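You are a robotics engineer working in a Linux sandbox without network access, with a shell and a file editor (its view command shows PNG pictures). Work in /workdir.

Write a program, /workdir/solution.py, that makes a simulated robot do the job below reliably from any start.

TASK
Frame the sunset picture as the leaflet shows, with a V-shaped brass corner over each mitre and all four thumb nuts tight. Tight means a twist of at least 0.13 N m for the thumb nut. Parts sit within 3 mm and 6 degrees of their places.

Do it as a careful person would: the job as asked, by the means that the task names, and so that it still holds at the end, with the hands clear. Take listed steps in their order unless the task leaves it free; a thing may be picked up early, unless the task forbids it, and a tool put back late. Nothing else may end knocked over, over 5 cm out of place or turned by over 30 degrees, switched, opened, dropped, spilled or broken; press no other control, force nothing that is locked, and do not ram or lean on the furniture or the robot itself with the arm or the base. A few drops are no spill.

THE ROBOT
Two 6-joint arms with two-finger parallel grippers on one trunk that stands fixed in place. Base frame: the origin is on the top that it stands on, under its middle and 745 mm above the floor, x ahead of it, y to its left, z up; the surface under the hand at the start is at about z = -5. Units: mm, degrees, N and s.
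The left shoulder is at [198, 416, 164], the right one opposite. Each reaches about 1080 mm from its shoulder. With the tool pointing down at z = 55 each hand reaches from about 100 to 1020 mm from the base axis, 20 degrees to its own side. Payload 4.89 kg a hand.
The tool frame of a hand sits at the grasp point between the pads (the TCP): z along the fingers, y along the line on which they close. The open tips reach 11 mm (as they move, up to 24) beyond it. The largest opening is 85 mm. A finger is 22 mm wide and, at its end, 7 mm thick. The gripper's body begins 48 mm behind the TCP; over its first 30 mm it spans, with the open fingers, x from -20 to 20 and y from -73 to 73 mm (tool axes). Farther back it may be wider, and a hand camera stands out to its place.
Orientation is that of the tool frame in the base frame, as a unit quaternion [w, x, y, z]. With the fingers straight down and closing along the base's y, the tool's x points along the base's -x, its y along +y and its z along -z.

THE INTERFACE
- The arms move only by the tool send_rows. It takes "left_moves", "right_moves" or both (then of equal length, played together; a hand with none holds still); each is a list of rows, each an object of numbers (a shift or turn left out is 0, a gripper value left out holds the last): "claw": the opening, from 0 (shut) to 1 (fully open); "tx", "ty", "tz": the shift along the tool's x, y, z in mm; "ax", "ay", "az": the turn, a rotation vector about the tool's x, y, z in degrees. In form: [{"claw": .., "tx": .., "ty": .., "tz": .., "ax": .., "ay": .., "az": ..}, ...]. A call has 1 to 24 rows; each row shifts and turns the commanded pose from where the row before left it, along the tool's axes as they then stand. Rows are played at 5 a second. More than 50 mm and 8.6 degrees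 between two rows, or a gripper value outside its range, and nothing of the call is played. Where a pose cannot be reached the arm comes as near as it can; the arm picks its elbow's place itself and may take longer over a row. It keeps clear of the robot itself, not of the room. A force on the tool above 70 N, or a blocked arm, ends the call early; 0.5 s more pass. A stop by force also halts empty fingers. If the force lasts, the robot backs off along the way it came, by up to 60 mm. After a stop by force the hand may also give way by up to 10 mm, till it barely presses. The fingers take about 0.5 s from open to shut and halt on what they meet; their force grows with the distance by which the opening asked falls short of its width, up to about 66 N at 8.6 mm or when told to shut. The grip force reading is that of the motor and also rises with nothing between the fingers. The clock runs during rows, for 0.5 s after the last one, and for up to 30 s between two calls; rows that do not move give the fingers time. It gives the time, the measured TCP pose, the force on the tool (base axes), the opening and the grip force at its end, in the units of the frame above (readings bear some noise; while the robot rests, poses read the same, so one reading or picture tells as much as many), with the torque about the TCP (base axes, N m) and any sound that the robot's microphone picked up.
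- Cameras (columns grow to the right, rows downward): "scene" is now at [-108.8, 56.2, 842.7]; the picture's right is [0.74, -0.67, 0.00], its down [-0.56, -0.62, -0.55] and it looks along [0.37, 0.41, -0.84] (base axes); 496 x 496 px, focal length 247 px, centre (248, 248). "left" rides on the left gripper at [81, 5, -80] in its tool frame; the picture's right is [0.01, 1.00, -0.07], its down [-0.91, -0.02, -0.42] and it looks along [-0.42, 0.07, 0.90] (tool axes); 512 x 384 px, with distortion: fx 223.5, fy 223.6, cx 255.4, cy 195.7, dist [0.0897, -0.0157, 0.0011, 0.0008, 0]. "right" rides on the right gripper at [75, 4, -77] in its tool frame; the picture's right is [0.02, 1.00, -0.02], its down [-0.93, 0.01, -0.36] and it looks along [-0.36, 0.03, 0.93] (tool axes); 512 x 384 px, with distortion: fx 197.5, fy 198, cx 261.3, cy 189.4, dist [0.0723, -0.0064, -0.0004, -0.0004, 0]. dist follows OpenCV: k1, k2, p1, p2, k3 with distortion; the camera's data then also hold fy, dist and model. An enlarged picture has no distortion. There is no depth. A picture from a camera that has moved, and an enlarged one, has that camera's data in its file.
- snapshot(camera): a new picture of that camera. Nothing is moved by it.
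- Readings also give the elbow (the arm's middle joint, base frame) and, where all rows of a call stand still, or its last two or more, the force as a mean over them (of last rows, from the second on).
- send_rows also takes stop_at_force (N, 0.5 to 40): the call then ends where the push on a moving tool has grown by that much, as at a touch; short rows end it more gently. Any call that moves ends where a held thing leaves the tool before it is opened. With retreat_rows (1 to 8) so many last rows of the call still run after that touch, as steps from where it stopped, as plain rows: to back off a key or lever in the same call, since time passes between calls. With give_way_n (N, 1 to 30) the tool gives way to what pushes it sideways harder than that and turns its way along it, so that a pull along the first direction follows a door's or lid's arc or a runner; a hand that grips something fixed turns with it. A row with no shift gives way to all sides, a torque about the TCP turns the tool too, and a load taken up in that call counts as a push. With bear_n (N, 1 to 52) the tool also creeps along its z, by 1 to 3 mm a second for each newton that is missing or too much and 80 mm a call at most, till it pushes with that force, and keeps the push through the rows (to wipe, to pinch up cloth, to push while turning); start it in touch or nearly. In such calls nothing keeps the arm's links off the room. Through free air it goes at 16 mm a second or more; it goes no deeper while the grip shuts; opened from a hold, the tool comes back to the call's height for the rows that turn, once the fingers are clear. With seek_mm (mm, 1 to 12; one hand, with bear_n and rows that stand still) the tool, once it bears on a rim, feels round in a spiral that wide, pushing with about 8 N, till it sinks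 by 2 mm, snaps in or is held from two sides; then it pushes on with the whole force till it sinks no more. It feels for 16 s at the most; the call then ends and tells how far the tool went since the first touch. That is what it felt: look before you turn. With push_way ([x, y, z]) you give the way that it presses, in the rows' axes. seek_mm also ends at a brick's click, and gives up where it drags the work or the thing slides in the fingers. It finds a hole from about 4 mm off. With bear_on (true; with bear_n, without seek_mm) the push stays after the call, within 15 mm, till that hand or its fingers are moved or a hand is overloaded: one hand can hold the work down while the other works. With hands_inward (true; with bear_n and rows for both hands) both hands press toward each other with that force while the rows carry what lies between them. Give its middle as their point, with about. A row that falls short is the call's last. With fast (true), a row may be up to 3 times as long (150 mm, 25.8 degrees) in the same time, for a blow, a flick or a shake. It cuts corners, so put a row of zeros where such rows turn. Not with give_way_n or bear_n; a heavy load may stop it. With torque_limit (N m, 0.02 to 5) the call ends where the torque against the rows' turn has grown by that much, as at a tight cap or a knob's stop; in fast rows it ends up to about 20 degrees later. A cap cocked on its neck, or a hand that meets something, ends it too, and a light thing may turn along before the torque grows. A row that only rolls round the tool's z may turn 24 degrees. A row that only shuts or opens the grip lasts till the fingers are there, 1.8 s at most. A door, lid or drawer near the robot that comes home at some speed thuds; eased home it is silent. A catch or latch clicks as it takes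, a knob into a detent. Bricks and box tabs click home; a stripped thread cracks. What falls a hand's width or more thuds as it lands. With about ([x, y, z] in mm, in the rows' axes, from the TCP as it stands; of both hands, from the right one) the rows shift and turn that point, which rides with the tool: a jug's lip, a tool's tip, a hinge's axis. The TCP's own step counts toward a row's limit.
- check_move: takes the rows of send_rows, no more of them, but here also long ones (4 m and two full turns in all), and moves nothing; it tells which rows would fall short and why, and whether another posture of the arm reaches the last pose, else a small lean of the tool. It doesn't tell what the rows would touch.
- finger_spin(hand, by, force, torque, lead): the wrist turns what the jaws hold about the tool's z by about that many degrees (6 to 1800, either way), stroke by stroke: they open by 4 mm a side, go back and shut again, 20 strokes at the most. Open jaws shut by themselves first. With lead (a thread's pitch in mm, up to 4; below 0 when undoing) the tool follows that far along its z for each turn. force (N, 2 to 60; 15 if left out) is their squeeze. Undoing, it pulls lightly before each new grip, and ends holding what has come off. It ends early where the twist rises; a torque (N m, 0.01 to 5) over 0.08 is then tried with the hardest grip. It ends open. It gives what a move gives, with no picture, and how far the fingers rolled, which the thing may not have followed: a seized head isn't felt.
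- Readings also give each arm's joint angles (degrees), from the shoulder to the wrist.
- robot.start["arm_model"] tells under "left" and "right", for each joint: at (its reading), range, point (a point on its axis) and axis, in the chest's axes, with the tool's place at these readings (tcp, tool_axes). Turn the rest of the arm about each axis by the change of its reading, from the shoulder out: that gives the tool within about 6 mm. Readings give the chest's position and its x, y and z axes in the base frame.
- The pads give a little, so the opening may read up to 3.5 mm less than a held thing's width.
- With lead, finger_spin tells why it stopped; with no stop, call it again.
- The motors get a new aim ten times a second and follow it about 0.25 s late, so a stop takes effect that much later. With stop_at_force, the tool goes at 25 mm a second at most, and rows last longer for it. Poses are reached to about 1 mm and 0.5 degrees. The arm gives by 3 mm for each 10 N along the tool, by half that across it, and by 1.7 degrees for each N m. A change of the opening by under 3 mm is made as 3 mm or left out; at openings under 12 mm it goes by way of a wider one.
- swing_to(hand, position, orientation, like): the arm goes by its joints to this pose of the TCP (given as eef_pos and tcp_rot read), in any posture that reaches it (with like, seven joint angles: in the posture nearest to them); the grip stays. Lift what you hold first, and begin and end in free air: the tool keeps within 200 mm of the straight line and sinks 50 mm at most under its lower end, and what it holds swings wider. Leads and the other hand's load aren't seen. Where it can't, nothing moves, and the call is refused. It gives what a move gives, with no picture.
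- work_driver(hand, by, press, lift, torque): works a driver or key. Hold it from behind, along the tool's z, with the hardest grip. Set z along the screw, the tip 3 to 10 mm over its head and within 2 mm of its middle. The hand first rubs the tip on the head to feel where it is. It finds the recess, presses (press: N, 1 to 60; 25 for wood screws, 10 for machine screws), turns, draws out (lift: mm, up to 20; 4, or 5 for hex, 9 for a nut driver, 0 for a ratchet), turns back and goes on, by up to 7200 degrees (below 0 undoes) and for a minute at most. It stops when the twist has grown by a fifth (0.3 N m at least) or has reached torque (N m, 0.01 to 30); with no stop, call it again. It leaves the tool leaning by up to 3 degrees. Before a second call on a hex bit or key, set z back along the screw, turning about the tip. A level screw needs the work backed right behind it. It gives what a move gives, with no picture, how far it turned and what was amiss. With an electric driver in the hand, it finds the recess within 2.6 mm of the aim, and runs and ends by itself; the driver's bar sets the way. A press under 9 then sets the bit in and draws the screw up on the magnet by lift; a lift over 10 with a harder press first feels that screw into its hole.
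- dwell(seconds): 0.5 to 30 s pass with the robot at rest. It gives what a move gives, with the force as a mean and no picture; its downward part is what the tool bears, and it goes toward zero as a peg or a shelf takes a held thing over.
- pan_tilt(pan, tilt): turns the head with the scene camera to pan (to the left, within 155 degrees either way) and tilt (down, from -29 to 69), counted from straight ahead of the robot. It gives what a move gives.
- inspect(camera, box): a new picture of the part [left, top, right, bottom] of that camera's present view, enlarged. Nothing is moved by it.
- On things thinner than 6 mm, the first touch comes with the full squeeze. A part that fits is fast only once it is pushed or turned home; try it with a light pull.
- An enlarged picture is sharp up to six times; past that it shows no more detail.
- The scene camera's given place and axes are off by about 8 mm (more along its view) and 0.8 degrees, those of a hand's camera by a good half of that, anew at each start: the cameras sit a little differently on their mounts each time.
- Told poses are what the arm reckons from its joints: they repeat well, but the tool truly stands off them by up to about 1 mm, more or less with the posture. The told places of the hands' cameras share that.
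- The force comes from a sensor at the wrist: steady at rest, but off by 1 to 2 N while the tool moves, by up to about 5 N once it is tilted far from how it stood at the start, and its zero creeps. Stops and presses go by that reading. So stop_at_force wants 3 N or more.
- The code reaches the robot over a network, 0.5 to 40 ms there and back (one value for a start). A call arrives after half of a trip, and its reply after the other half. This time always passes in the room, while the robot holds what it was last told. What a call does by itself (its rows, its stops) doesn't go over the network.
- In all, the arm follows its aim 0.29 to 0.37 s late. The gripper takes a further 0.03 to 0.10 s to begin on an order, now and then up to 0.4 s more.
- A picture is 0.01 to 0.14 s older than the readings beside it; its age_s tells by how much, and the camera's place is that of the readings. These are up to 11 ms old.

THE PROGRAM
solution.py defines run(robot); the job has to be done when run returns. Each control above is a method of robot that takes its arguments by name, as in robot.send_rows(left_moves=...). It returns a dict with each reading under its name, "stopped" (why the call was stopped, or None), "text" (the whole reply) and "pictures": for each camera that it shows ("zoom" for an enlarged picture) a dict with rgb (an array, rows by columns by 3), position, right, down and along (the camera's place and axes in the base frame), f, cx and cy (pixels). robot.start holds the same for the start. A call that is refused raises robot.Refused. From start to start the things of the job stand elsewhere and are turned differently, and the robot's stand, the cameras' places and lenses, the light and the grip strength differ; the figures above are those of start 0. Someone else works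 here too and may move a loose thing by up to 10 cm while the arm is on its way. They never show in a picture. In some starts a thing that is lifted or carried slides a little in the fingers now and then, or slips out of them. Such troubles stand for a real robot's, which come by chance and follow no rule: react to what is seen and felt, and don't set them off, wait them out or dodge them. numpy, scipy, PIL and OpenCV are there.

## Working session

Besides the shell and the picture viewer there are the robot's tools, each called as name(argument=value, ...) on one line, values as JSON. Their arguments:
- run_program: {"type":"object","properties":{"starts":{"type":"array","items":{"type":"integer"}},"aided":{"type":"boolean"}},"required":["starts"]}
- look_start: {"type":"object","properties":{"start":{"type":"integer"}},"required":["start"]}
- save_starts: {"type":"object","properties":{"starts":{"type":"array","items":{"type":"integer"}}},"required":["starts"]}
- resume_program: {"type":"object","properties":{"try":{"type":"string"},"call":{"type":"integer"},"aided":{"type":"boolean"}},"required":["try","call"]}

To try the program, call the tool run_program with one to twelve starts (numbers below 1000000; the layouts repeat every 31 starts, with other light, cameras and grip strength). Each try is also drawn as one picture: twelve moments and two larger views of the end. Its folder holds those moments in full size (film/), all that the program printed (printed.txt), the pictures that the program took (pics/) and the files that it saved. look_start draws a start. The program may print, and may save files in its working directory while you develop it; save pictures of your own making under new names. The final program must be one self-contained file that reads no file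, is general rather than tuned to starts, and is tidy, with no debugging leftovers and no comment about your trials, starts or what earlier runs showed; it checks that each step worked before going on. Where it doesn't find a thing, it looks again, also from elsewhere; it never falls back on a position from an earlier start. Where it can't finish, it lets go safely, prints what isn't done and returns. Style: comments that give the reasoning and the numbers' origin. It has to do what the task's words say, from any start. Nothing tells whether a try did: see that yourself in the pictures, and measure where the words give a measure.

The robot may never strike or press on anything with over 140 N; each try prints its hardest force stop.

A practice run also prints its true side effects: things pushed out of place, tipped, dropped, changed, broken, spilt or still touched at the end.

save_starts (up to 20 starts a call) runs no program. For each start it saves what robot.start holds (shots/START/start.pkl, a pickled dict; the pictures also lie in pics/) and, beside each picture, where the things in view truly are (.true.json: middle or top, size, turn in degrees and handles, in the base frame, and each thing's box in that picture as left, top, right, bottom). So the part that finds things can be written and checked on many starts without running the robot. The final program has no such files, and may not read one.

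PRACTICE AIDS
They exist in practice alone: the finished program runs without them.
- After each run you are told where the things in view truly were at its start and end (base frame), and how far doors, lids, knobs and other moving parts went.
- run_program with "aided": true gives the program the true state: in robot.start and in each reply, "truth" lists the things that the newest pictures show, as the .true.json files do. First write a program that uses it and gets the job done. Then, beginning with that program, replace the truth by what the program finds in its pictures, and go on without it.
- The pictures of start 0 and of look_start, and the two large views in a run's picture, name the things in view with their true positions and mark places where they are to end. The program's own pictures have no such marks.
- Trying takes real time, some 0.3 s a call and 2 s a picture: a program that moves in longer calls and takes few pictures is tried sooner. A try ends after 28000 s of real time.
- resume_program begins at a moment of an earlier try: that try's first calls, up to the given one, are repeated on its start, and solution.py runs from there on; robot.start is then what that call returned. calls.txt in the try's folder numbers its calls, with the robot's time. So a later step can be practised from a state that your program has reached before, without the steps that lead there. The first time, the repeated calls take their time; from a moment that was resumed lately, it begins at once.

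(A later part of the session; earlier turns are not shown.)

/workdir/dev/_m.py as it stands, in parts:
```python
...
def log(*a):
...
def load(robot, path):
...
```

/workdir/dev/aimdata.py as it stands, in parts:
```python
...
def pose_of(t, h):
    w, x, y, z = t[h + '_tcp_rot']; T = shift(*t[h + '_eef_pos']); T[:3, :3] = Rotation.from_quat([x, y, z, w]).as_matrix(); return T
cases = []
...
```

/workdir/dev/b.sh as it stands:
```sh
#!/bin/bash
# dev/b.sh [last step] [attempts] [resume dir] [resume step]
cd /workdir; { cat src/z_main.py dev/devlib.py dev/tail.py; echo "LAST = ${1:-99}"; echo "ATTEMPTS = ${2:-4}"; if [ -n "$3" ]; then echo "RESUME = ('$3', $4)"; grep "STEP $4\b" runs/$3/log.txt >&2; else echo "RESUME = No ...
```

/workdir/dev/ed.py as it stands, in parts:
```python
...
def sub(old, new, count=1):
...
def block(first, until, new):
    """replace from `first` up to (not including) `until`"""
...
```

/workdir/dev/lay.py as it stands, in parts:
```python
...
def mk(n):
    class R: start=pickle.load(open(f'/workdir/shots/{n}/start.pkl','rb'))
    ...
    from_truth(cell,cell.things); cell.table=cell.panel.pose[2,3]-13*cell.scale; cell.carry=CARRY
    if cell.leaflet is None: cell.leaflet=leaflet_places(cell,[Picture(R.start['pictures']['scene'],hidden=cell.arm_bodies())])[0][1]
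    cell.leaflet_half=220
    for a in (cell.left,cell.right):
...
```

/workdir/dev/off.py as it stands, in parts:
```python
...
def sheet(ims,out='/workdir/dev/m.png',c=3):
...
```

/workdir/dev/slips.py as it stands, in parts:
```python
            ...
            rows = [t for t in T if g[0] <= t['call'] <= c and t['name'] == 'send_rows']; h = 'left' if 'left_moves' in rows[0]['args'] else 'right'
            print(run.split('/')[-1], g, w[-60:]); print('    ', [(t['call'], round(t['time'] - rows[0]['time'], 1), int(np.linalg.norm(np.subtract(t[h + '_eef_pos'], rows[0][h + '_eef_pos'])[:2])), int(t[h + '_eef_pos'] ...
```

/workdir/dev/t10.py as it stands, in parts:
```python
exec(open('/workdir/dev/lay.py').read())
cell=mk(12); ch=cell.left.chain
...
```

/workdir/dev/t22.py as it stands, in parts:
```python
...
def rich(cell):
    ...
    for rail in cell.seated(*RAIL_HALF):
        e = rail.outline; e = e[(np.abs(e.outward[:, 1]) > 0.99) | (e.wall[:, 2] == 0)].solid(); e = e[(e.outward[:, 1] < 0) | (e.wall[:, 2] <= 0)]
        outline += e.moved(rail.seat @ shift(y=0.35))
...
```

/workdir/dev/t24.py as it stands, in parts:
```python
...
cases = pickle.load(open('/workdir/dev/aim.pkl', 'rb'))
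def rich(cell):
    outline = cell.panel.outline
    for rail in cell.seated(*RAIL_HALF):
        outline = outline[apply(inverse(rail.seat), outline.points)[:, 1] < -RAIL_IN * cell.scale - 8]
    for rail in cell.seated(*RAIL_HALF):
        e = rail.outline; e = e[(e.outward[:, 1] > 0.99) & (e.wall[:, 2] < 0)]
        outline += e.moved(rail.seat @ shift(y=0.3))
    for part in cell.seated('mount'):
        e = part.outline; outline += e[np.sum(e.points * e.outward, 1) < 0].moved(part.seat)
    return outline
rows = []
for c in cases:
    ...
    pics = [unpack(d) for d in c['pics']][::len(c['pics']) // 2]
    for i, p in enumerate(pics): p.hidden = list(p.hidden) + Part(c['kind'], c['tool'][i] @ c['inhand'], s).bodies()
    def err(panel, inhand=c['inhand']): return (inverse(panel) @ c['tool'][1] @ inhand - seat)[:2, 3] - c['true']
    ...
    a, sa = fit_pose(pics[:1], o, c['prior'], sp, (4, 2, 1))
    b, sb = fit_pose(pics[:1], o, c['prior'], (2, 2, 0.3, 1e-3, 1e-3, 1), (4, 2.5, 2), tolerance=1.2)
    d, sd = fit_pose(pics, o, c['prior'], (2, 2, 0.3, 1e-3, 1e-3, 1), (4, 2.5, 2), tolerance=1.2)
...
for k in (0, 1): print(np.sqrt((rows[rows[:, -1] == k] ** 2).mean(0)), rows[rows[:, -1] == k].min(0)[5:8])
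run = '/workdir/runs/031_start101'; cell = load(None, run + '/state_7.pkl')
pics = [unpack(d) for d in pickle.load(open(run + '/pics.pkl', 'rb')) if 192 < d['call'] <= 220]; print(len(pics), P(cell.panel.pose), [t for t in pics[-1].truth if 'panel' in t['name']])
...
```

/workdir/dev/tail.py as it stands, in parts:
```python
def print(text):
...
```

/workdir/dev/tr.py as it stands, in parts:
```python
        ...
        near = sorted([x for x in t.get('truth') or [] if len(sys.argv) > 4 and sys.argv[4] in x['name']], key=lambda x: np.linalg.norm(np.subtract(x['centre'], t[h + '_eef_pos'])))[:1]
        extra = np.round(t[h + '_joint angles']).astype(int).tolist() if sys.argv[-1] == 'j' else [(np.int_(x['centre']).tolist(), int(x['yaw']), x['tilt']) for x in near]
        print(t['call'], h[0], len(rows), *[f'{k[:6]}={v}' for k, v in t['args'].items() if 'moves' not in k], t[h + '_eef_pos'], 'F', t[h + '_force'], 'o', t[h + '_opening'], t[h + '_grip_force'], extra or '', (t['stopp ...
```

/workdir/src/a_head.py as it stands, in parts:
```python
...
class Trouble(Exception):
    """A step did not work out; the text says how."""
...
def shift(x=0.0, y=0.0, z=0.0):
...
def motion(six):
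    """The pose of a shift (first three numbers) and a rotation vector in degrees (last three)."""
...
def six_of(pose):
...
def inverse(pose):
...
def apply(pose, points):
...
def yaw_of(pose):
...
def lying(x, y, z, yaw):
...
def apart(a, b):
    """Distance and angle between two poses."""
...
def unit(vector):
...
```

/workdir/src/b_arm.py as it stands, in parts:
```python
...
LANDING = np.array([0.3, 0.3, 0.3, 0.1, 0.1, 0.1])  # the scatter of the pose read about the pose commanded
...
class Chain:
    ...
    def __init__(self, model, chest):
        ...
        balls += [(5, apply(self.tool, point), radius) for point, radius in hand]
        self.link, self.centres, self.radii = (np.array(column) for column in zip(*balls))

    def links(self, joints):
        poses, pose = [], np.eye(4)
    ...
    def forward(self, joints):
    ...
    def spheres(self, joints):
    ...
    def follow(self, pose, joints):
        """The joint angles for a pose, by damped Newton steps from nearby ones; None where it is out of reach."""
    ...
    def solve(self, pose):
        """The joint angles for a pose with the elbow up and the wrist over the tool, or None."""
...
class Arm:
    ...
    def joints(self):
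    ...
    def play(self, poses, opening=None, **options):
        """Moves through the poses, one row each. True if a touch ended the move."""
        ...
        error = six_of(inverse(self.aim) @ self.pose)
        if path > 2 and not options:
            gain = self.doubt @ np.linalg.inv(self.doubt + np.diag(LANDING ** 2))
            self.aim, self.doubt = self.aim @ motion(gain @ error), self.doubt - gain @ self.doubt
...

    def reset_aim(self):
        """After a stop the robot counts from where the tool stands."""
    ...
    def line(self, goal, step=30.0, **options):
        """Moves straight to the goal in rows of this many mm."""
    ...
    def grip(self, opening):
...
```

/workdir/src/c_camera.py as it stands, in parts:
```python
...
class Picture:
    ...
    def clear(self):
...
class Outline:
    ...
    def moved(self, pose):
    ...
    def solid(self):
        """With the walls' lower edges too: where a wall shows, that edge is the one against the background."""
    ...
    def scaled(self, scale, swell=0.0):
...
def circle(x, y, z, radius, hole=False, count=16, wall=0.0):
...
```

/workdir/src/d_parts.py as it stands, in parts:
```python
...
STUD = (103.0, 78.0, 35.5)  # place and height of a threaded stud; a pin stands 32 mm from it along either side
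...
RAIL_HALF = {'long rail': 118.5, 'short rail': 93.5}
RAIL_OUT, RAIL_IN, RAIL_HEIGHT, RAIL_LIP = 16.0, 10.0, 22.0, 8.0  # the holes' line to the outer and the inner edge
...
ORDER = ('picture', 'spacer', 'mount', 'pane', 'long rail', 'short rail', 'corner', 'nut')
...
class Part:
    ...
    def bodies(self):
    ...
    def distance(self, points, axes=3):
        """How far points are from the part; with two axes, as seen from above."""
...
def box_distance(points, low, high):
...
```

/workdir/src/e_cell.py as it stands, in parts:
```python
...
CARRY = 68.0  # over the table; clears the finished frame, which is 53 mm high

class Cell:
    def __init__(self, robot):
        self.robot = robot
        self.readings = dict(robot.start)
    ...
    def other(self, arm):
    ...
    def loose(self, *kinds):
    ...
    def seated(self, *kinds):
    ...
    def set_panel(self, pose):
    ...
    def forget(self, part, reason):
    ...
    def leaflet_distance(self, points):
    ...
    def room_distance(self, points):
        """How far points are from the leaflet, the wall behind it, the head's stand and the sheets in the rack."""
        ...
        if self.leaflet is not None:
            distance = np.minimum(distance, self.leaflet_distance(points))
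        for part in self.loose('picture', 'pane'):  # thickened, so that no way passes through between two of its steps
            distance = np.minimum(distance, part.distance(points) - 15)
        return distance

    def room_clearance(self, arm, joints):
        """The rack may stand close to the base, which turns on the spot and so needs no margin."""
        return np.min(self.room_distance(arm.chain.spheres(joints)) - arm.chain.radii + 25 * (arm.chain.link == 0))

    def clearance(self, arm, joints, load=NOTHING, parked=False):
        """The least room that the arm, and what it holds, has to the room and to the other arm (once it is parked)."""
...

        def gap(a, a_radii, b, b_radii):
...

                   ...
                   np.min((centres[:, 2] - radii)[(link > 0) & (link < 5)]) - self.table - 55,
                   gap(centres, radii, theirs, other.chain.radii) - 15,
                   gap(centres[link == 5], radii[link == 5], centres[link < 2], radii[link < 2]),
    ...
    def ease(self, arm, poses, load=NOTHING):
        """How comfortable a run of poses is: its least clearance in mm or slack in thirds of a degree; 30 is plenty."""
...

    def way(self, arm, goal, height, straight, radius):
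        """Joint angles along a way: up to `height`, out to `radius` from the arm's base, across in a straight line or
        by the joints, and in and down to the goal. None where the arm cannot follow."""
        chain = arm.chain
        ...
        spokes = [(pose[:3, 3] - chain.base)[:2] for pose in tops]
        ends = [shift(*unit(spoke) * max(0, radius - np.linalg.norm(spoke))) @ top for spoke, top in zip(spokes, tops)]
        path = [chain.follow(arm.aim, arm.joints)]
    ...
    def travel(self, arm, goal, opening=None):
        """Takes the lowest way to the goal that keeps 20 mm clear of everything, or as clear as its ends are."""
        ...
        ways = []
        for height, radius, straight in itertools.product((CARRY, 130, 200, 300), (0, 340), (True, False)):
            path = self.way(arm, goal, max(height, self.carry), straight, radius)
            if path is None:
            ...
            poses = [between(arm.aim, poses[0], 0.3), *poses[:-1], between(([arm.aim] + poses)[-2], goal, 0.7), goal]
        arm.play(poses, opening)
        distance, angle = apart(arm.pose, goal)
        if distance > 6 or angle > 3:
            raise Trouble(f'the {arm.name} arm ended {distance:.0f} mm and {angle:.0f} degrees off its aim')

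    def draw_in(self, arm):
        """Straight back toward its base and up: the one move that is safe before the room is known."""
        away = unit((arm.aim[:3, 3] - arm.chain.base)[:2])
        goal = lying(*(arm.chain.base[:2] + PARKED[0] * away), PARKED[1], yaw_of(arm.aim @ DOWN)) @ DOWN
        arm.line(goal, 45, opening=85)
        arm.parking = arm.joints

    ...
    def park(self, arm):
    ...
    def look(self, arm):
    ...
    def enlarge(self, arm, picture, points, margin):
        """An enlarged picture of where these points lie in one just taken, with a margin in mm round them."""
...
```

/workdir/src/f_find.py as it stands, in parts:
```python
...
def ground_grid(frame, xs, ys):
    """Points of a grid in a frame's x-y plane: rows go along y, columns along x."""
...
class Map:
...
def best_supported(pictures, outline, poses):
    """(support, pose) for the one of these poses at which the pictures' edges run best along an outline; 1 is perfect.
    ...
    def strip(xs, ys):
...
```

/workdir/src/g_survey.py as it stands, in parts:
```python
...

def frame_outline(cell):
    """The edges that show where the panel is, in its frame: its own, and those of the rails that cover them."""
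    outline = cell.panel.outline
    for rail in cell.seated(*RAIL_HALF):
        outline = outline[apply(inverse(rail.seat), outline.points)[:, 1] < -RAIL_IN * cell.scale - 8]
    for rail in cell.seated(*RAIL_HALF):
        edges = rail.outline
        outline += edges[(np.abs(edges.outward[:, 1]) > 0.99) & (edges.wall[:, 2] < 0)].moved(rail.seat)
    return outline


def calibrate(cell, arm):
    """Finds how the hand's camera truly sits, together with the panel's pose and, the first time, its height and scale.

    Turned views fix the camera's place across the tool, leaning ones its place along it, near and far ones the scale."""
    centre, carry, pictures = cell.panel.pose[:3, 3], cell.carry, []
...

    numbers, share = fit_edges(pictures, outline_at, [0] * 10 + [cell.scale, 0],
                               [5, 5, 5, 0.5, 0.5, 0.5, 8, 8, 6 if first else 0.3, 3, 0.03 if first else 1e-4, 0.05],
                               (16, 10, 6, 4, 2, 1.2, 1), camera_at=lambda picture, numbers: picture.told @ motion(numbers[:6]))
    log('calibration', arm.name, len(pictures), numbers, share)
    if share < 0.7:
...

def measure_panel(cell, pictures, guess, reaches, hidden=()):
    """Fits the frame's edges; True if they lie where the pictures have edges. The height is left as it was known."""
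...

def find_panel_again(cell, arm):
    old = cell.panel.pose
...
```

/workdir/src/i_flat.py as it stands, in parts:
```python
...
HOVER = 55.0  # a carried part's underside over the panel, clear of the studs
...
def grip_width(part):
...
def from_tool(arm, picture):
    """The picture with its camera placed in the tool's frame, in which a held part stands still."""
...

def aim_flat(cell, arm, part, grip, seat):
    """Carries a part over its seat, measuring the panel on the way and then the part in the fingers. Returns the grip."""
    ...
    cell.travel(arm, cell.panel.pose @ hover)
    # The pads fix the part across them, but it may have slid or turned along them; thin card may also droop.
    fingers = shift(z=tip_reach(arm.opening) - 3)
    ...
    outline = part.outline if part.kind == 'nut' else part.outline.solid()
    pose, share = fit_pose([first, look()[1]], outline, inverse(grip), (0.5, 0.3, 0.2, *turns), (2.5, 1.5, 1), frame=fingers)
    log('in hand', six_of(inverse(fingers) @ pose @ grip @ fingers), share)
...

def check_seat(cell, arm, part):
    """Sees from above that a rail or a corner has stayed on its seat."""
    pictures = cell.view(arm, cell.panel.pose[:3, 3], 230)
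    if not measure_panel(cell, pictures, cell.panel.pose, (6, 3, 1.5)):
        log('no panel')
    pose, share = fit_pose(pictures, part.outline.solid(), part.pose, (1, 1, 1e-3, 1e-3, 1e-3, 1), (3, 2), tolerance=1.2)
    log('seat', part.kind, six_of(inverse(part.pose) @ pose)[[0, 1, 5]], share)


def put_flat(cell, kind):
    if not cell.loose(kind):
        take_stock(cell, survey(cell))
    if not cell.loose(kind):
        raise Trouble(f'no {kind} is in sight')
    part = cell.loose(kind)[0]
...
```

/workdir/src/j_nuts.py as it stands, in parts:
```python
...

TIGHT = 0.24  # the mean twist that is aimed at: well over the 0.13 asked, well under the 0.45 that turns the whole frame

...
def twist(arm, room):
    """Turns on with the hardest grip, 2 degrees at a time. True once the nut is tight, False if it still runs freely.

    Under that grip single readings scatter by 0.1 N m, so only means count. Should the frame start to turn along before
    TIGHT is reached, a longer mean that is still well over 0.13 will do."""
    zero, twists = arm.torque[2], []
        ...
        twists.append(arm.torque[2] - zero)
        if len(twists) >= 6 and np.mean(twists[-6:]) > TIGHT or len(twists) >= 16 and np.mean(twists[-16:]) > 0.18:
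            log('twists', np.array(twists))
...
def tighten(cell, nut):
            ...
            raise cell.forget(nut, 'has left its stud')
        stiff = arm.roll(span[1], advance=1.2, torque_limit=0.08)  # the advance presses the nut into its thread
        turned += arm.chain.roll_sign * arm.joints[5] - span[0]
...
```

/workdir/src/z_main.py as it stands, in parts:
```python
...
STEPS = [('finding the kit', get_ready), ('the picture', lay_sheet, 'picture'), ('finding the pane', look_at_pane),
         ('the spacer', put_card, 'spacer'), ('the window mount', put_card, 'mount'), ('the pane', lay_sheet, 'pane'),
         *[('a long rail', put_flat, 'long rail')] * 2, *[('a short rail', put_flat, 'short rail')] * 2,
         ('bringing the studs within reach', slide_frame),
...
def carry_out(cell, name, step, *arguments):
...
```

View /workdir/dev/m.png

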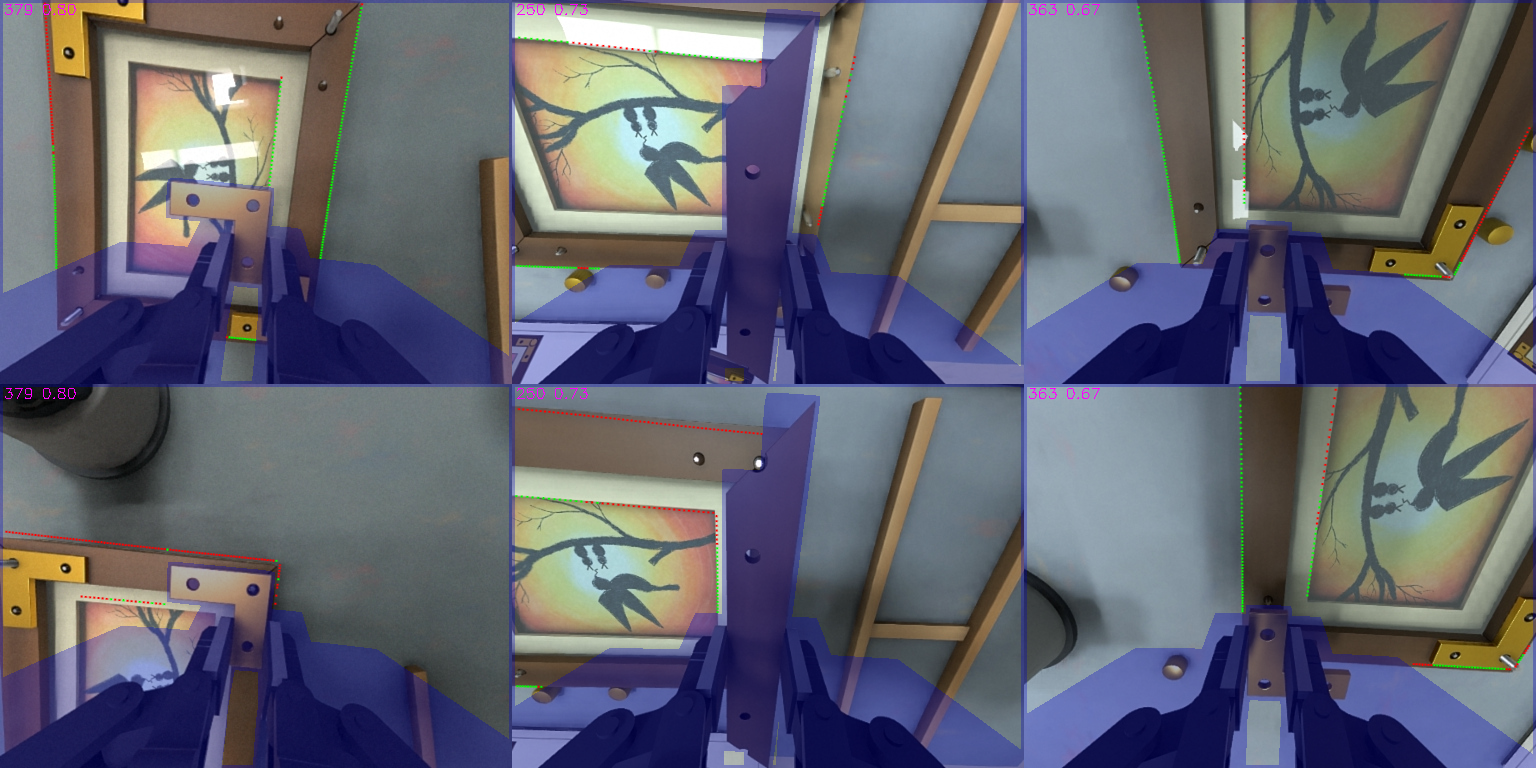

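```bash
cd /workdir && python3 - <<'EOF'
s=open('dev/t24.py').read()
a=s.index('def rich'); b=s.index('rows = []')
s=s[:a]+'''def rich(cell):
    outline = cell.panel.outline
    for rail in cell.seated(*RAIL_HALF):
        outline = outline[apply(inverse(rail.seat), outline.points)[:, 1] < -RAIL_IN * cell.scale - 8]
    for rail in cell.seated(*RAIL_HALF):
        e = rail.outline; e = e[(np.abs(e.outward[:, 1]) > 0.99) & (e.wall[:, 2] < 0)].solid(); e = e[(e.outward[:, 1] < 0) | (e.wall[:, 2] <= 0)]
        outline += e.moved(rail.seat @ shift(y=0.4))
    for part in cell.seated('corner'):
        outline = outline[Part(part.kind, part.seat, part.scale).distance(outline.points, axes=2) > 11] + part.outline.moved(part.seat)
    return outline
'''+s[b:]
s=s.replace("c['inhand'], s).bodies()","c['inhand'], s).bodies() + [b for n in cell.seated('nut') for b in n.bodies()]")
s=s.replace("(2, 2, 0.3, 1e-3, 1e-3, 1), (4, 2.5, 2), tolerance=1.2","(3, 3, 1e-3, 1e-3, 1e-3, 1.5), (4, 2.5, 2), tolerance=1.2")
s=s[:s.index("run = '/workdir/runs/031_start101'")]
open('dev/t24.py','w').write(s)
EOF
python3 dev/t24.py; ls runs/021*/pics | head -30; ls runs/02[0-3]*/ | head -40
```

```text
100 255 s l [0.97 1.11 3.17 3.23 1.64 0.63 0.86 0.77 1.  ]
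100 285 c l [2.13 2.1  2.73 2.78 2.29 0.62 0.68 0.64 0.  ]
100 313 c l [3.09 2.01 1.44 1.51 1.6  0.61 0.84 0.82 0.  ]
107 226 s l [2.84 1.95 1.77 1.77 1.79 0.99 0.99 0.98 1.  ]
107 251 s l [2.98 2.27 0.84 0.85 1.94 0.6  0.76 0.82 1.  ]
107 341 c r [1.92 1.18 1.7  1.67 1.65 0.9  0.91 0.87 0.  ]
107 397 c r [2.79 0.58 2.1  2.1  1.24 0.63 0.76 0.71 0.  ]
109 261 s l [0.97 0.58 1.7  1.72 0.76 0.71 0.93 0.89 1.  ]
t94 351 c l [0.79 0.91 1.84 1.85 1.02 0.67 0.76 0.83 0.  ]
t94 438 n l [4.61 3.21 3.34 3.35 3.16 0.84 0.97 0.9  0.  ]
t96 226 s l [1.39 1.21 2.55 2.56 0.58 0.66 0.75 0.87 1.  ]
t96 348 c l [1.82 1.42 1.74 1.71 2.14 0.73 0.86 0.83 0.  ]
t97 250 s l [1.15 0.8  1.6  1.59 1.97 0.84 0.96 0.97 1.  ]
t98 250 s l [1.68 1.7  0.84 0.1  2.21 0.82 0.99 0.9  1.  ]
t98 307 c l [0.68 1.31 1.55 1.64 1.96 0.68 0.81 0.76 0.  ]
t98 334 c l [1.29 0.9  0.15 0.37 0.29 0.61 0.71 0.77 0.  ]
t98 363 c l [3.63 0.23 1.24 1.29 0.86 0.63 0.75 0.81 0.  ]
t98 459 c l [4.42 3.92 0.17 0.2  0.1  0.76 0.74 0.89 0.  ]
[2.1  1.48 1.3  1.3  1.23 0.79 0.88 0.88 0.  ] [0.61 0.68 0.64]
[1.34 1.36 1.37 1.38 1.21 0.84 0.93 0.92 1.  ] [0.6  0.75 0.77]
runs/020_start27/:
calls.txt
film.png
fits.pkl
printed.txt
solution.py
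state_nut_on.pkl

runs/021_start27/:
calls.txt
film.png
fits.pkl
printed.txt
solution.py
state_nut_on.pkl

runs/022_start27/:
calls.txt
film.png
fits.pkl
printed.txt
solution.py

runs/023_start27/:
calls.txt
film.png
fits.pkl
printed.txt
solution.pyls: cannot access 'runs/021*/pics': No such file or directory
```

```bash
cd /workdir && python3 - <<'EOF'
s=open('dev/t24.py').read()
s=s.replace("e = e[(np.abs(e.outward[:, 1]) > 0.99) & (e.wall[:, 2] < 0)].solid(); e = e[(e.outward[:, 1] < 0) | (e.wall[:, 2] <= 0)]","e = e[(np.abs(e.outward[:, 1]) > 0.99) | (e.wall[:, 2] == 0)]")
open('dev/t24.py','w').write(s)
EOF
python3 dev/t24.py; python3 - <<'EOF'
import pickle,glob,numpy as np
for f in sorted(glob.glob('/workdir/runs/0[12]*/fits.pkl')):
    D=pickle.load(open(f,'rb'))
    if isinstance(D,dict): print(f,[np.shape(d) for d in D.get('debug',[])][:6])
EOF
```

```text
100 285 c l [2.13 2.1  2.56 2.63 2.26 0.9  0.95 0.96 0.  ]
107 226 s l [2.84 1.95 2.42 2.43 1.94 0.9  0.93 0.9  1.  ]
107 251 s l [2.98 2.27 2.56 2.53 2.05 0.83 0.92 0.95 1.  ]
107 370 c r [0.64 0.76 1.87 1.37 1.25 0.79 0.93 0.93 0.  ]
t94 410 c l [2.03 2.17 1.52 1.55 1.64 0.85 0.93 0.9  0.  ]
t94 438 n l [4.61 3.21 3.32 3.34 3.12 0.95 0.97 0.91 0.  ]
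t97 250 s l [1.15 0.8  1.49 1.52 1.87 0.93 0.97 0.97 1.  ]
t98 250 s l [1.68 1.7  1.22 1.22 1.92 0.94 0.98 0.98 1.  ]
t98 307 c l [0.68 1.31 1.62 1.69 1.85 0.87 0.99 0.99 0.  ]
[2.1  1.48 1.19 1.18 1.17 0.87 0.95 0.94 0.  ] [0.55 0.77 0.75]
[1.34 1.36 1.14 1.16 1.12 0.92 0.96 0.96 1.  ] [0.71 0.9  0.9 ]
/workdir/runs/013_start27/fits.pkl [(113, 208, 3)]
/workdir/runs/014_start27/fits.pkl [(113, 208, 3)]
/workdir/runs/015_start27/fits.pkl []
/workdir/runs/016_start27/fits.pkl []
/workdir/runs/017_start27/fits.pkl []
/workdir/runs/018_start27/fits.pkl []
/workdir/runs/019_start27/fits.pkl []
/workdir/runs/020_start27/fits.pkl [(181, 181, 3)]
/workdir/runs/021_start27/fits.pkl [(181, 181, 3)]
/workdir/runs/022_start27/fits.pkl []
/workdir/runs/023_start27/fits.pkl [(181, 181, 3), (181, 181, 3)]
/workdir/runs/025_start1/fits.pkl []
/workdir/runs/028_start64/fits.pkl [(17, 192, 3), (17, 192, 3)]
/workdir/runs/028_start67/fits.pkl [(17, 192, 3)]
```

```bash
cd /workdir && cat > dev/t26.py <<'EOF'
__name__ = 'x'
exec(open('/workdir/dev/off.py').read())
ims = [d for r in ('020', '021', '023') for d in pickle.load(open(f'/workdir/runs/{r}_start27/fits.pkl', 'rb'))['debug']]
sheet([cv2.resize(np.uint8(np.clip(i, 0, 255)), None, fx=1.5, fy=1.5) for i in ims], c=4)
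EOF
python3 dev/t26.py
```

```text
(no output)
```

View /workdir/dev/m.png

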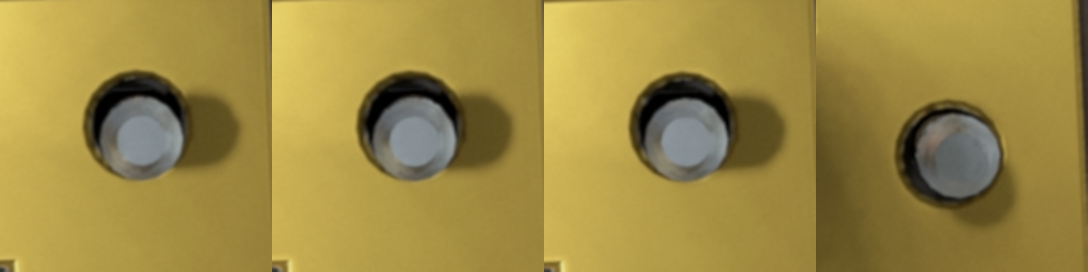

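```bash
cd /workdir && cp -r src old/src_ctx4 && cat > /tmp/e1.py <<'EOF'
import sys; sys.path.insert(0, '/workdir/dev')
from ed import *
block('def frame_outline(cell):', 'def calibrate(', '''def frame_outline(cell):
    """The edges that show where the panel is, in its frame: its own, and those of the parts that cover them."""
    outline = cell.panel.outline
    for rail in cell.seated(*RAIL_HALF):
        outline = outline[apply(inverse(rail.seat), outline.points)[:, 1] < -RAIL_IN * cell.scale - 8]
    for rail in cell.seated(*RAIL_HALF):  # without their mitres; the sheets keep them at the outer end of their play
        edges = rail.outline
        outline += edges[(np.abs(edges.outward[:, 1]) > 0.99) | (edges.wall[:, 2] == 0)].moved(rail.seat @ shift(y=0.4))
    for corner in cell.seated('corner'):  # seen at a slant, it hides the rails' edges beside it too
        outline = outline[corner.distance(apply(cell.panel.pose, outline.points), axes=2) > 11]
        outline += corner.outline.moved(corner.seat)
    return outline


''')
block('    numbers, share = fit_edges(pictures, outline_at, [0] * 10', "    log('calibration'", '''    # A wide search can end on the edge of the mount instead of the panel's, so a narrow one is made as well.
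    spread = [5, 5, 5, 0.5, 0.5, 0.5, 8, 8, 6 if first else 0.3, 3, 0.03 if first else 1e-4, 0.05]
    fits = [fit_edges(pictures, outline_at, [0] * 10 + [cell.scale, 0], spread, (widest, 0.6 * widest, 6, 4, 2, 1.2, 1),
                      camera_at=lambda picture, numbers: picture.told @ motion(numbers[:6])) for widest in (16, 9)]
    numbers, share = max(fits, key=lambda fit: fit[1])
''')
block('def measure_panel(', 'def find_panel_again', '''def measure_panel(cell, pictures, guess, reaches):
    """Fits the frame's edges; True if they lie where the pictures have edges."""
    nuts = [body for nut in cell.seated('nut') for body in Part('nut', guess @ nut.seat, cell.scale).bodies()]
    pose, share = fit_pose(pictures, frame_outline(cell), guess, (4, 4, 1e-3, 1e-3, 1e-3, 2), reaches, hidden=nuts,
                           tolerance=0.7 * reaches[-1])
    log('panel', six_of(inverse(cell.panel.pose) @ pose)[[0, 1, 5]], share)
    if share > 0.62:  # a panel that has slid along two of its sides still fits by half
        cell.set_panel(pose)
    return share > 0.62


''')
block('def aim_flat(', '    # The pads fix the part across them', '''def centre_on_stud(cell, arm, picture, seat):
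    """Rails and corners have play, so the aim is taken at the stud itself: a flat top 3 mm wide, with a 1 mm chamfer."""
    tip = pose = cell.panel.pose @ shift(*seat[:2, 3], STUD[2] * cell.scale)
    close = cell.enlarge(arm, picture, tip[:3, 3], 8)
    rings = (circle(0, 0, 0, 1.5, count=24) + circle(0, 0, -1, 2.5, count=40)).scaled(cell.scale)
    for steps in (np.arange(-3.5, 3.6, 0.25), np.arange(-0.3, 0.31, 0.1)):
        support, pose = best_supported([close], rings, [pose @ shift(x, y) for x in steps for y in steps])
    log('stud', (pose - tip)[:2, 3], support)
    DEBUG.append(('stud', close.call, tip, pose))
    if support > 0.3:
        cell.set_panel(shift(*(pose - tip)[:2, 3]) @ cell.panel.pose)


def aim_flat(cell, arm, part, grip, seat):
    """Carries a part over its seat, measuring the panel and the part in the fingers on the way. Returns the grip."""
    hover, small, held = shift(z=HOVER * cell.scale - seat[2, 3]) @ seat @ grip, part.kind in ('corner', 'nut'), []
    camera = (hover @ arm.mount)[:3, 3]
    sight = (camera - hover[:3, 2] * (camera[2] - STUD[2] * cell.scale) / hover[2, 2])[:2]

    def look_at(place):
        stops = [cell.panel.pose @ shift(*share * (place - sight)) @ hover for share in (1, 0.7, 0.4, 0)]
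        cell.travel(arm, next((stop for stop in stops if cell.ease(arm, [stop], arm.load) > 8), stops[-1]))
        part.pose = arm.pose @ inverse(grip)
        picture = cell.look(arm)
        held.append(from_tool(arm, cell.enlarge(arm, picture, part.bodies(), 8) if small else picture))
        picture.hidden += part.bodies()
        return picture

    # The hand first stops where its camera looks at the middle of the panel, and so sees edges all round.
    for _ in range(2):
        pictures = [look_at(np.clip(sight, (-65, -40), (65, 40))), look_at(seat[:2, 3] if small else sight)]
        if measure_panel(cell, pictures, cell.panel.pose, (4, 2.5, 1.5)):
            break
        find_panel_again(cell, arm)
    else:
        raise Trouble('the back panel cannot be measured')
    if small:
        centre_on_stud(cell, arm, pictures[1], seat)
    cell.travel(arm, cell.panel.pose @ hover)
''')
sub("fit_pose([first, look()[1]], outline,", "fit_pose(held[-2:], outline,")
block('def check_seat(', 'def put_flat', '''def check_seat(cell, arm, part):
    """Sees from above that a rail or a corner has stayed on its seat. A glare may hide it, so it gets a second look."""
    for point in (cell.panel.pose[:3, 3], part.centre):
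        pictures = cell.view(arm, point, 230)
        if not measure_panel(cell, pictures, cell.panel.pose, (6, 3, 1.5)):
            pictures = find_panel_again(cell, arm)
        pose, share = fit_pose(pictures, part.outline.solid(), part.pose, (1, 1, 1e-3, 1e-3, 1e-3, 1), (3, 2), tolerance=1.2)
        log('seat', part.kind, six_of(inverse(part.pose) @ pose)[[0, 1, 5]], share)
        if share > 0.45:
            return
    raise cell.forget(part, 'has not stayed on its seat')


''')
sub('''        if len(twists) >= 6 and np.mean(twists[-6:]) > TIGHT or len(twists) >= 16 and np.mean(twists[-16:]) > 0.18:''',
    '''        if any(len(twists) >= count and np.mean(twists[-count:]) > enough for count, enough in TIGHT):''')
sub('''TIGHT = 0.24  # the mean twist that is aimed at: well over the 0.13 asked, well under the 0.45 that turns the whole frame''',
    '''# Under the hardest grip single readings of the twist scatter by 0.1 N m, so means count: the more readings, the nearer
# their mean may be to the 0.13 asked. From about 0.45 on the whole frame turns.
TIGHT = ((2, 0.4), (6, 0.24), (16, 0.18))''')
sub('''True once the nut is tight, False if it still runs freely.

    Under that grip single readings scatter by 0.1 N m, so only means count. Should the frame start to turn along before
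    TIGHT is reached, a longer mean that is still well over 0.13 will do."""''', '''True once the nut is tight, False if it still runs freely."""''')
# aim drift
sub('''        if path > 2 and not options:
''', '''        if path > 50 and not options and np.max(np.abs(error) / LANDING) > 8:  # a stop under load has thrown it off
            self.reset_aim()
        elif path > 2 and not options:
''')
sub('''        arm.play(poses, opening)
        distance, angle = apart(arm.pose, goal)
''', '''        arm.play(poses, opening)
        if max(apart(arm.aim, goal)) > 1:
            arm.line(goal)
        distance, angle = apart(arm.pose, goal)
''')
# ways
sub('''up to `height`, out to `radius` from the arm's base, across in a straight line or
        by the joints, and in and down to the goal. None where the arm cannot follow."""''',
    '''up to `height`, to within `radii` of the arm's base, across in a straight line or
        by the joints, and likewise down to the goal. None where the arm cannot follow."""''')
sub("def way(self, arm, goal, height, straight, radius):", "def way(self, arm, goal, height, straight, radii):")
sub("ends = [shift(*unit(spoke) * max(0, radius - np.linalg.norm(spoke))) @ top for spoke, top in zip(spokes, tops)]",
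    "ends = [shift(*unit(spoke) * np.clip(np.linalg.norm(spoke), *radii) - spoke) @ top for spoke, top in zip(spokes, tops)]")
sub('''        for height, radius, straight in itertools.product((CARRY, 130, 200, 300), (0, 340), (True, False)):
            path = self.way(arm, goal, max(height, self.carry), straight, radius)''',
    '''        for height, radii, straight in WAYS:
            path = self.way(arm, goal, max(height, self.carry), straight, radii)''')
sub('''

class Cell:''', '''WAYS = [*itertools.product((CARRY, 130, 200, 300), ((0, 2000), (340, 2000)), (True, False)),
        *itertools.product((200, 300, 400), ((340, 480), (300, 300)), (False,))]


class Cell:''')
sub('''        arm.line(goal, 45, opening=85)
''', '''        arm.line(arm.chain.forward(np.r_[arm.joints[0], arm.chain.solve(goal)[1:]]), 45, opening=85)
''')
sub('''"""Straight back toward its base and up: the one move''', '''"""Back toward its base and up, without any swing: the one move''')
sub('''            distance = np.minimum(distance, self.leaflet_distance(points))
''', '''            distance = np.minimum(distance, self.leaflet_distance(points))
            if self.slot is None:
                distance = np.minimum(distance, box_distance(apply(inverse(self.leaflet), points), *RACK_ZONE))
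''')
sub('''WAYS = [*''', '''RACK_ZONE = ((-340, 400, 0), (-90, 620, 175))  # from the leaflet's foot: kept clear of until the upright sheets are found
WAYS = [*''')
block('    def room_clearance', '    def clearance', '''    def room_clearance(self, arm, joints):
        """The rack may stand close to the base, which turns on the spot and so needs no margin."""
        return np.min((self.room_distance(arm.chain.spheres(joints)) - arm.chain.radii)[arm.chain.swings])

''')
sub('''for column in zip(*balls))
''', '''for column in zip(*balls))
        self.swings = np.linalg.norm((self.centres - base)[:, :2], axis=1) > 1
''')
sub("gap(centres, radii, theirs, other.chain.radii) - 15,", "gap(centres, radii, theirs, other.chain.radii) - 50,")
EOF
python3 /tmp/e1.py && dev/b.sh 99 3
cat > dev/sim.py <<'EOF'
# kinematic dry run of the whole job with perfect perception: python3 dev/sim.py layouts...
exec(open('/workdir/dev/lay.py').read()); exec(open('/workdir/src/z_main.py').read())
ATTEMPTS = 2
class Fake:
    class Refused(Exception): pass
    def __init__(self, n):
        self.world = W = mk(n); self.start = dict(W.robot.start); self.n = n; self.width = 0; self.rows = 0; self.worst = {}; self.step = ''; self.strokes = 0
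        self.size = ([t['size'] for t in W.things if 'leaflet' in t['name']] or [[430, 196, 270]])[0]; W.leaflet_half = self.size[0] / 2
        self.q, self.aim = {}, {}
        for a in (W.left, W.right): self.aim[a.name] = a.pose; self.q[a.name] = a.chain.follow(a.pose, a.joints)
        self.open = dict(left=85, right=85)
    def note(self, key, v):
        if v < self.worst.get(key, (999,))[0]: self.worst[key] = (round(v), self.step)
    def send_rows(self, left_moves=None, right_moves=None, **kw):
        h = 'left' if left_moves else 'right'; W = self.world; a = getattr(W, h); b = W.other(a); c = a.chain; stopped = None
        theirs = b.chain.spheres(self.q[b.name])
        for row in left_moves or right_moves:
            self.rows += 1; self.aim[h] = self.aim[h] @ motion([row.get(k, 0) for k in ('tx', 'ty', 'tz', 'ax', 'ay', 'az')])
            if 'claw' in row: self.open[h] = max(85 * row['claw'], self.width)
            q = c.follow(self.aim[h], self.q[h])
            if q is None or (q < c.range[:, 0]).any() or (q > c.range[:, 1]).any() or q[2] > 158.8 or q[1] < -58: self.aim[h] = c.forward(self.q[h]); stopped = f'limit {q}'; break
            self.q[h] = q; S = c.spheres(q)
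            self.note('leaflet', np.min(W.leaflet_distance(S) - c.radii))
            for p in W.loose('picture', 'pane'): self.note('sheet', np.min((p.distance(S) - c.radii)[c.swings & (c.link < 5)]))
            self.note('arm', np.min(np.linalg.norm(S[:, None] - theirs, axis=2) - c.radii[:, None] - b.chain.radii))
        if 'torque_limit' in kw: stopped = 'asked'
        T = self.aim[h]; x, y, z, w = Rotation.from_matrix(T[:3, :3]).as_quat(); j = np.zeros(7); j[c.used] = self.q[h]
        return {'stopped': stopped, 'text': '', 'time': self.rows / 5, h + '_eef_pos': T[:3, 3], h + '_tcp_rot': [w, x, y, z], h + '_joint angles': j, h + '_opening': self.open[h], h + '_grip_force': 50}
    def snapshot(self, camera): return {'pictures': {camera: None}}
class Picture:
    def __init__(self, *a, **k): self.hidden = []; self.told = self.pose = np.eye(4); self.place = np.array([0, 5000 * (-1) ** FLIP, 0]); self.call = 0
Cell.look = lambda self, arm: Picture(); Cell.enlarge = lambda *a: Picture(); Cell.arm_bodies = lambda *a: []
_view = Cell.view
def view(self, arm, point, *a):
    r = _view(self, arm, point, *a)
    if not r: R.blind.append(R.step + arm.name[0])
    return r
Cell.view = view
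def leaflet_places(cell, pictures): return [(1, R.world.leaflet.copy())]
def fit_leaflet(pictures, pose): return pose, R.world.leaflet_half, 1
def candidates(cell, pictures, kind, near=None, *a):
    if not pictures: return []
    if kind == 'panel': return [(1, (cell.panel or R.world.panel).pose)]
    if kind == 'rack': return [(1, R.rack)]
    return [(1, p.pose) for p in R.world.loose(kind)]
def picture_candidates(cell, pictures, near=None): return [(1, p.pose) for p in R.world.loose('picture')] if pictures else []
def fit_edges(pictures, at, start, *a, **k): n = np.array(start, float); n[10] = R.world.scale; return n, 1
def fit_pose(pictures, outline, pose, *a, **k): return pose, float(len(pictures) > 0)
def tones_of(*a): return np.zeros((2, 2, 3))
def sample(p, im, points): return np.ones((*points.shape[:2], 3)), np.ones(points.shape[:2], bool)
def foot_corner(*a): return None
def centre_on_stud(*a): pass
def twist(*a): return True
class Map:
    def __init__(self, pictures, images, frame, half, step):
        self.points = ground_grid(frame, *(np.arange(-h, h, step) for h in half)); d = [p.distance(self.points, axes=2) for p in R.world.parts]
        d += [box_distance(self.points[..., :2] - a.chain.base[:2], -100, 100) for a in (R.world.left, R.world.right)]
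        d += [box_distance(apply(inverse(lying(*t['centre'], t['yaw'])), self.points)[..., :2], -np.array(t['size'][:2]) / 2, np.array(t['size'][:2]) / 2) for t in R.world.things if any(w in t['name'] for w in ('rest', 'rack', 'leaflet'))]
        self.values = np.min(d, 0) > 0
_take_up, _tighten, _note = take_up, tighten, note_seated
def take_up(cell, arm, part, width, opening):
    R.width = width; R.world.parts.remove(min(R.world.loose(part.kind), key=lambda p: np.linalg.norm(p.centre - part.centre))); _take_up(cell, arm, part, width, opening); R.width = 0
def tighten(cell, nut): R.width = grip_width(nut); _tighten(cell, nut); R.width = 0
def print(text):
    if 'Trouble' in text: R.troubles.append(R.step + text[text.index(':'):])
def dry(n, flip=0, last=99):
    global R, FLIP, cell
    FLIP = flip; R = Fake(n); R.troubles, R.blind = [], []; t = time.time(); LOG.clear()
    a, b = R.world.loose('picture', 'pane'); R.rack = lying(*(a.centre + b.centre)[:2] / 2, R.world.table, yaw_of(a.pose))
    have = {k: len(R.world.loose(k)) for k in ORDER}; cell = Cell(R); missing = ''
    for i, step in enumerate(STEPS[:last]):
        R.step = str(i); k = step[2] if len(step) > 2 else 'nut' if 'nut' in step[0] else None
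        if k and not R.world.loose(k): missing += k[0]; continue
        if not carry_out(cell, *step): R.troubles.append('FAILED'); break
    R.step = 'end'; carry_out(cell, 'x', lambda cell: cell.park(cell.working))
    plans = [l.split() for l in LOG if ' plan ' in l][1::2]
    builtins.print(n, f'{time.time() - t:.0f}s', R.rows // 5, *[f'{k}={v[0]}@{v[1]}' for k, v in R.worst.items()], ''.join(w[w.index('lean') - 1][0] + w[w.index('lean') + 1].strip('0')[:1] for w in plans),
                   'slide' * any('slid' in l for l in LOG), missing and 'missing ' + missing, R.blind or '', list(dict.fromkeys(R.troubles)) or '', flush=True)
if sys.argv[0].endswith('sim.py'):
    for n in sys.argv[1:]:
        try: dry(int(n) % 31, int(n) // 31)
        except Exception: builtins.print(n, traceback.format_exc()[-400:])
EOF
export OMP_NUM_THREADS=1 OPENBLAS_NUM_THREADS=1; (python3 dev/sim.py 1 6 & python3 dev/sim.py 7 16; wait)
```

```text
2127 solution.py
7 13s 456 leaflet=32@16 sheet=77@4 arm=72@12 lllllll1llrrrrr    
1 14s 479 leaflet=32@15 sheet=50@0 arm=90@0 llllllr3r1rrrrrr    
6 1s 56 leaflet=155@0 sheet=85@end arm=185@0     ['1: the picture cannot be brought to the panel.', 'FAILED']
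16 11s 355 leaflet=22@4 sheet=89@1 arm=68@11 llllll3l1rrr  missing cnnn  
```

```bash
cd /workdir
cat > dev/simall.sh <<'EOF'
#!/bin/bash
cd /workdir; export OMP_NUM_THREADS=1 OPENBLAS_NUM_THREADS=1
(python3 dev/sim.py $(seq 0 2 ${1:-30}) > /tmp/sa.txt & python3 dev/sim.py $(seq 1 2 ${1:-30}) > /tmp/sb.txt; wait); sort -n /tmp/sa.txt /tmp/sb.txt | sed 's/leaflet=/L/; s/sheet=/S/; s/arm=/A/' | cut -c1-260
EOF
chmod +x dev/simall.sh; dev/simall.sh
```

```text
         ~~~^^^^^^^^^^^^^^^^^^^^^^^^^^^
         ~~~^^^^^^^^^^^^^^^^^^^^^^^^^^^
         ~~~^^^^^^^^^^^^^^^^^^^^^^^^^^^
         ~~~^^^^^^^^^^^^^^^^^^^^^^^^^^^
         ~~~^^^^^^^^^^^^^^^^^^^^^^^^^^^
         ~~~^^^^^^^^^^^^^^^^^^^^^^^^^^^
    ^^^^
    ^^^^
    ^^^^
    ^^^^
    ^^^^
    ^^^^
    a, b = R.world.loose('picture', 'pane'); R.rack = lying(*(a.centre + b.centre)[:2] / 2, R.world.table, yaw_of(a.pose))
    a, b = R.world.loose('picture', 'pane'); R.rack = lying(*(a.centre + b.centre)[:2] / 2, R.world.table, yaw_of(a.pose))
    a, b = R.world.loose('picture', 'pane'); R.rack = lying(*(a.centre + b.centre)[:2] / 2, R.world.table, yaw_of(a.pose))
    a, b = R.world.loose('picture', 'pane'); R.rack = lying(*(a.centre + b.centre)[:2] / 2, R.world.table, yaw_of(a.pose))
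    a, b = R.world.loose('picture', 'pane'); R.rack = lying(*(a.centre + b.centre)[:2] / 2, R.world.table, yaw_of(a.pose))
    a, b = R.world.loose('picture', 'pane'); R.rack = lying(*(a.centre + b.centre)[:2] / 2, R.world.table, yaw_of(a.pose))
    try: dry(int(n) % 31, int(n) // 31)
    try: dry(int(n) % 31, int(n) // 31)
    try: dry(int(n) % 31, int(n) // 31)
    try: dry(int(n) % 31, int(n) // 31)
    try: dry(int(n) % 31, int(n) // 31)
    try: dry(int(n) % 31, int(n) // 31)
  File "/workdir/dev/sim.py", line 69, in dry
  File "/workdir/dev/sim.py", line 69, in dry
  File "/workdir/dev/sim.py", line 69, in dry
  File "/workdir/dev/sim.py", line 69, in dry
  File "/workdir/dev/sim.py", line 69, in dry
  File "/workdir/dev/sim.py", line 69, in dry
  File "/workdir/dev/sim.py", line 81, in <module>
  File "/workdir/dev/sim.py", line 81, in <module>
  File "/workdir/dev/sim.py", line 81, in <module>
  File "/workdir/dev/sim.py", line 81, in <module>
  File "/workdir/dev/sim.py", line 81, in <module>
  File "/workdir/dev/sim.py", line 81, in <module>
0 58s 418 L45@15 S180@3 A140@0 lllll1l1llllllll1 slide   
ValueError: not enough values to unpack (expected 2, got 0)
ValueError: not enough values to unpack (expected 2, got 0)
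ValueError: not enough values to unpack (expected 2, got 1)
ValueError: not enough values to unpack (expected 2, got 1)
ValueError: not enough values to unpack (expected 2, got 1)
ValueError: not enough values to unpack (expected 2, got 1)
1 14s 479 L32@15 S50@0 A90@0 llllllr3r1rrrrrr    
2 10s 421 L27@1 S75@3 A77@6 llllllllllllll    
3 17s 417 L32@4 S102@4 A81@11 llllllllllllll3    
4 14s 448 L49@17 S62@1 A56@14 l1llllll1lll1llll    
5 12s 444 L42@15 S90@4 A70@9 l1llllll3l1llllll    
6 1s 56 L155@0 S85@end A185@0     ['1: the picture cannot be brought to the panel.', 'FAILED']
7 11s 456 L32@16 S77@4 A72@12 lllllll1llrrrrr    
8 20s 514 L12@end S103@4 A59@10 llrrrrlllrrrrr slide  ['6r'] 
9 11s 459 L38@17 S97@3 A79@8 lllllllllllllr    
10 1s 55 L108@0 S19@0 A80@0     ['1: the picture cannot be brought to the panel.', 'FAILED']
11 16s 444 L32@14 S167@4 A175@0 lll1lll1llllllll1 slide   
12 1s 40 L167@0 S682@0 A95@0    ['0l', '0l', '0l', '0l', '0l', '0l', '0l', '0l', '0l', '0l', '0l', '0l', '0l', '0l', '0l', '0l', '0l', '0l'] ['0: the left arm reaches too few views of the panel.', 'FAILED']
13 eback (most recent call last):
14 eback (most recent call last):
15 10s 446 L47@14 S106@4 A55@14 lllllllllrrrr  missing n  
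16 9s 355 L22@4 S89@1 A68@11 llllll3l1rrr  missing cnnn  
17 9s 389 L11@0 S114@4 A68@11 l1llllll1lllll  missing nn  
18 9s 404 L38@17 S83@3 A74@11 lllllll1lrrrr  missing cn  
19 9s 381 L13@16 S74@4 A59@11 l1lllllllllll  missing nn  
20 8s 386 L37@17 S88@4 A60@11 lllllllllllll  missing n  
21 13s 399 L5@1 S89@4 A74@6 llrrlllll1 slide  ['6r', '6r'] ['14: the corner cannot be brought to a seat.', 'FAILED']
22 11s 329 L7@13 S25@1 A72@8 ll1lllllll1    ['14: the corner cannot be brought to a seat.', 'FAILED']
23 eback (most recent call last):
24 eback (most recent call last):
25 eback (most recent call last):
26 12s 399 L29@17 S117@4 A63@12 lllllll4llllll  missing n  
27 10s 394 L13@16 S67@4 A74@11 llllllllllll1l  missing n  
28 20s 498 L25@8 S121@4 A58@10 llllrrlllrrrr slide missing n ['8r'] 
29 9s 402 L49@16 S92@3 A84@0 llrrrrr1rrrrr  missing cn  
30 eback (most recent call last):
```

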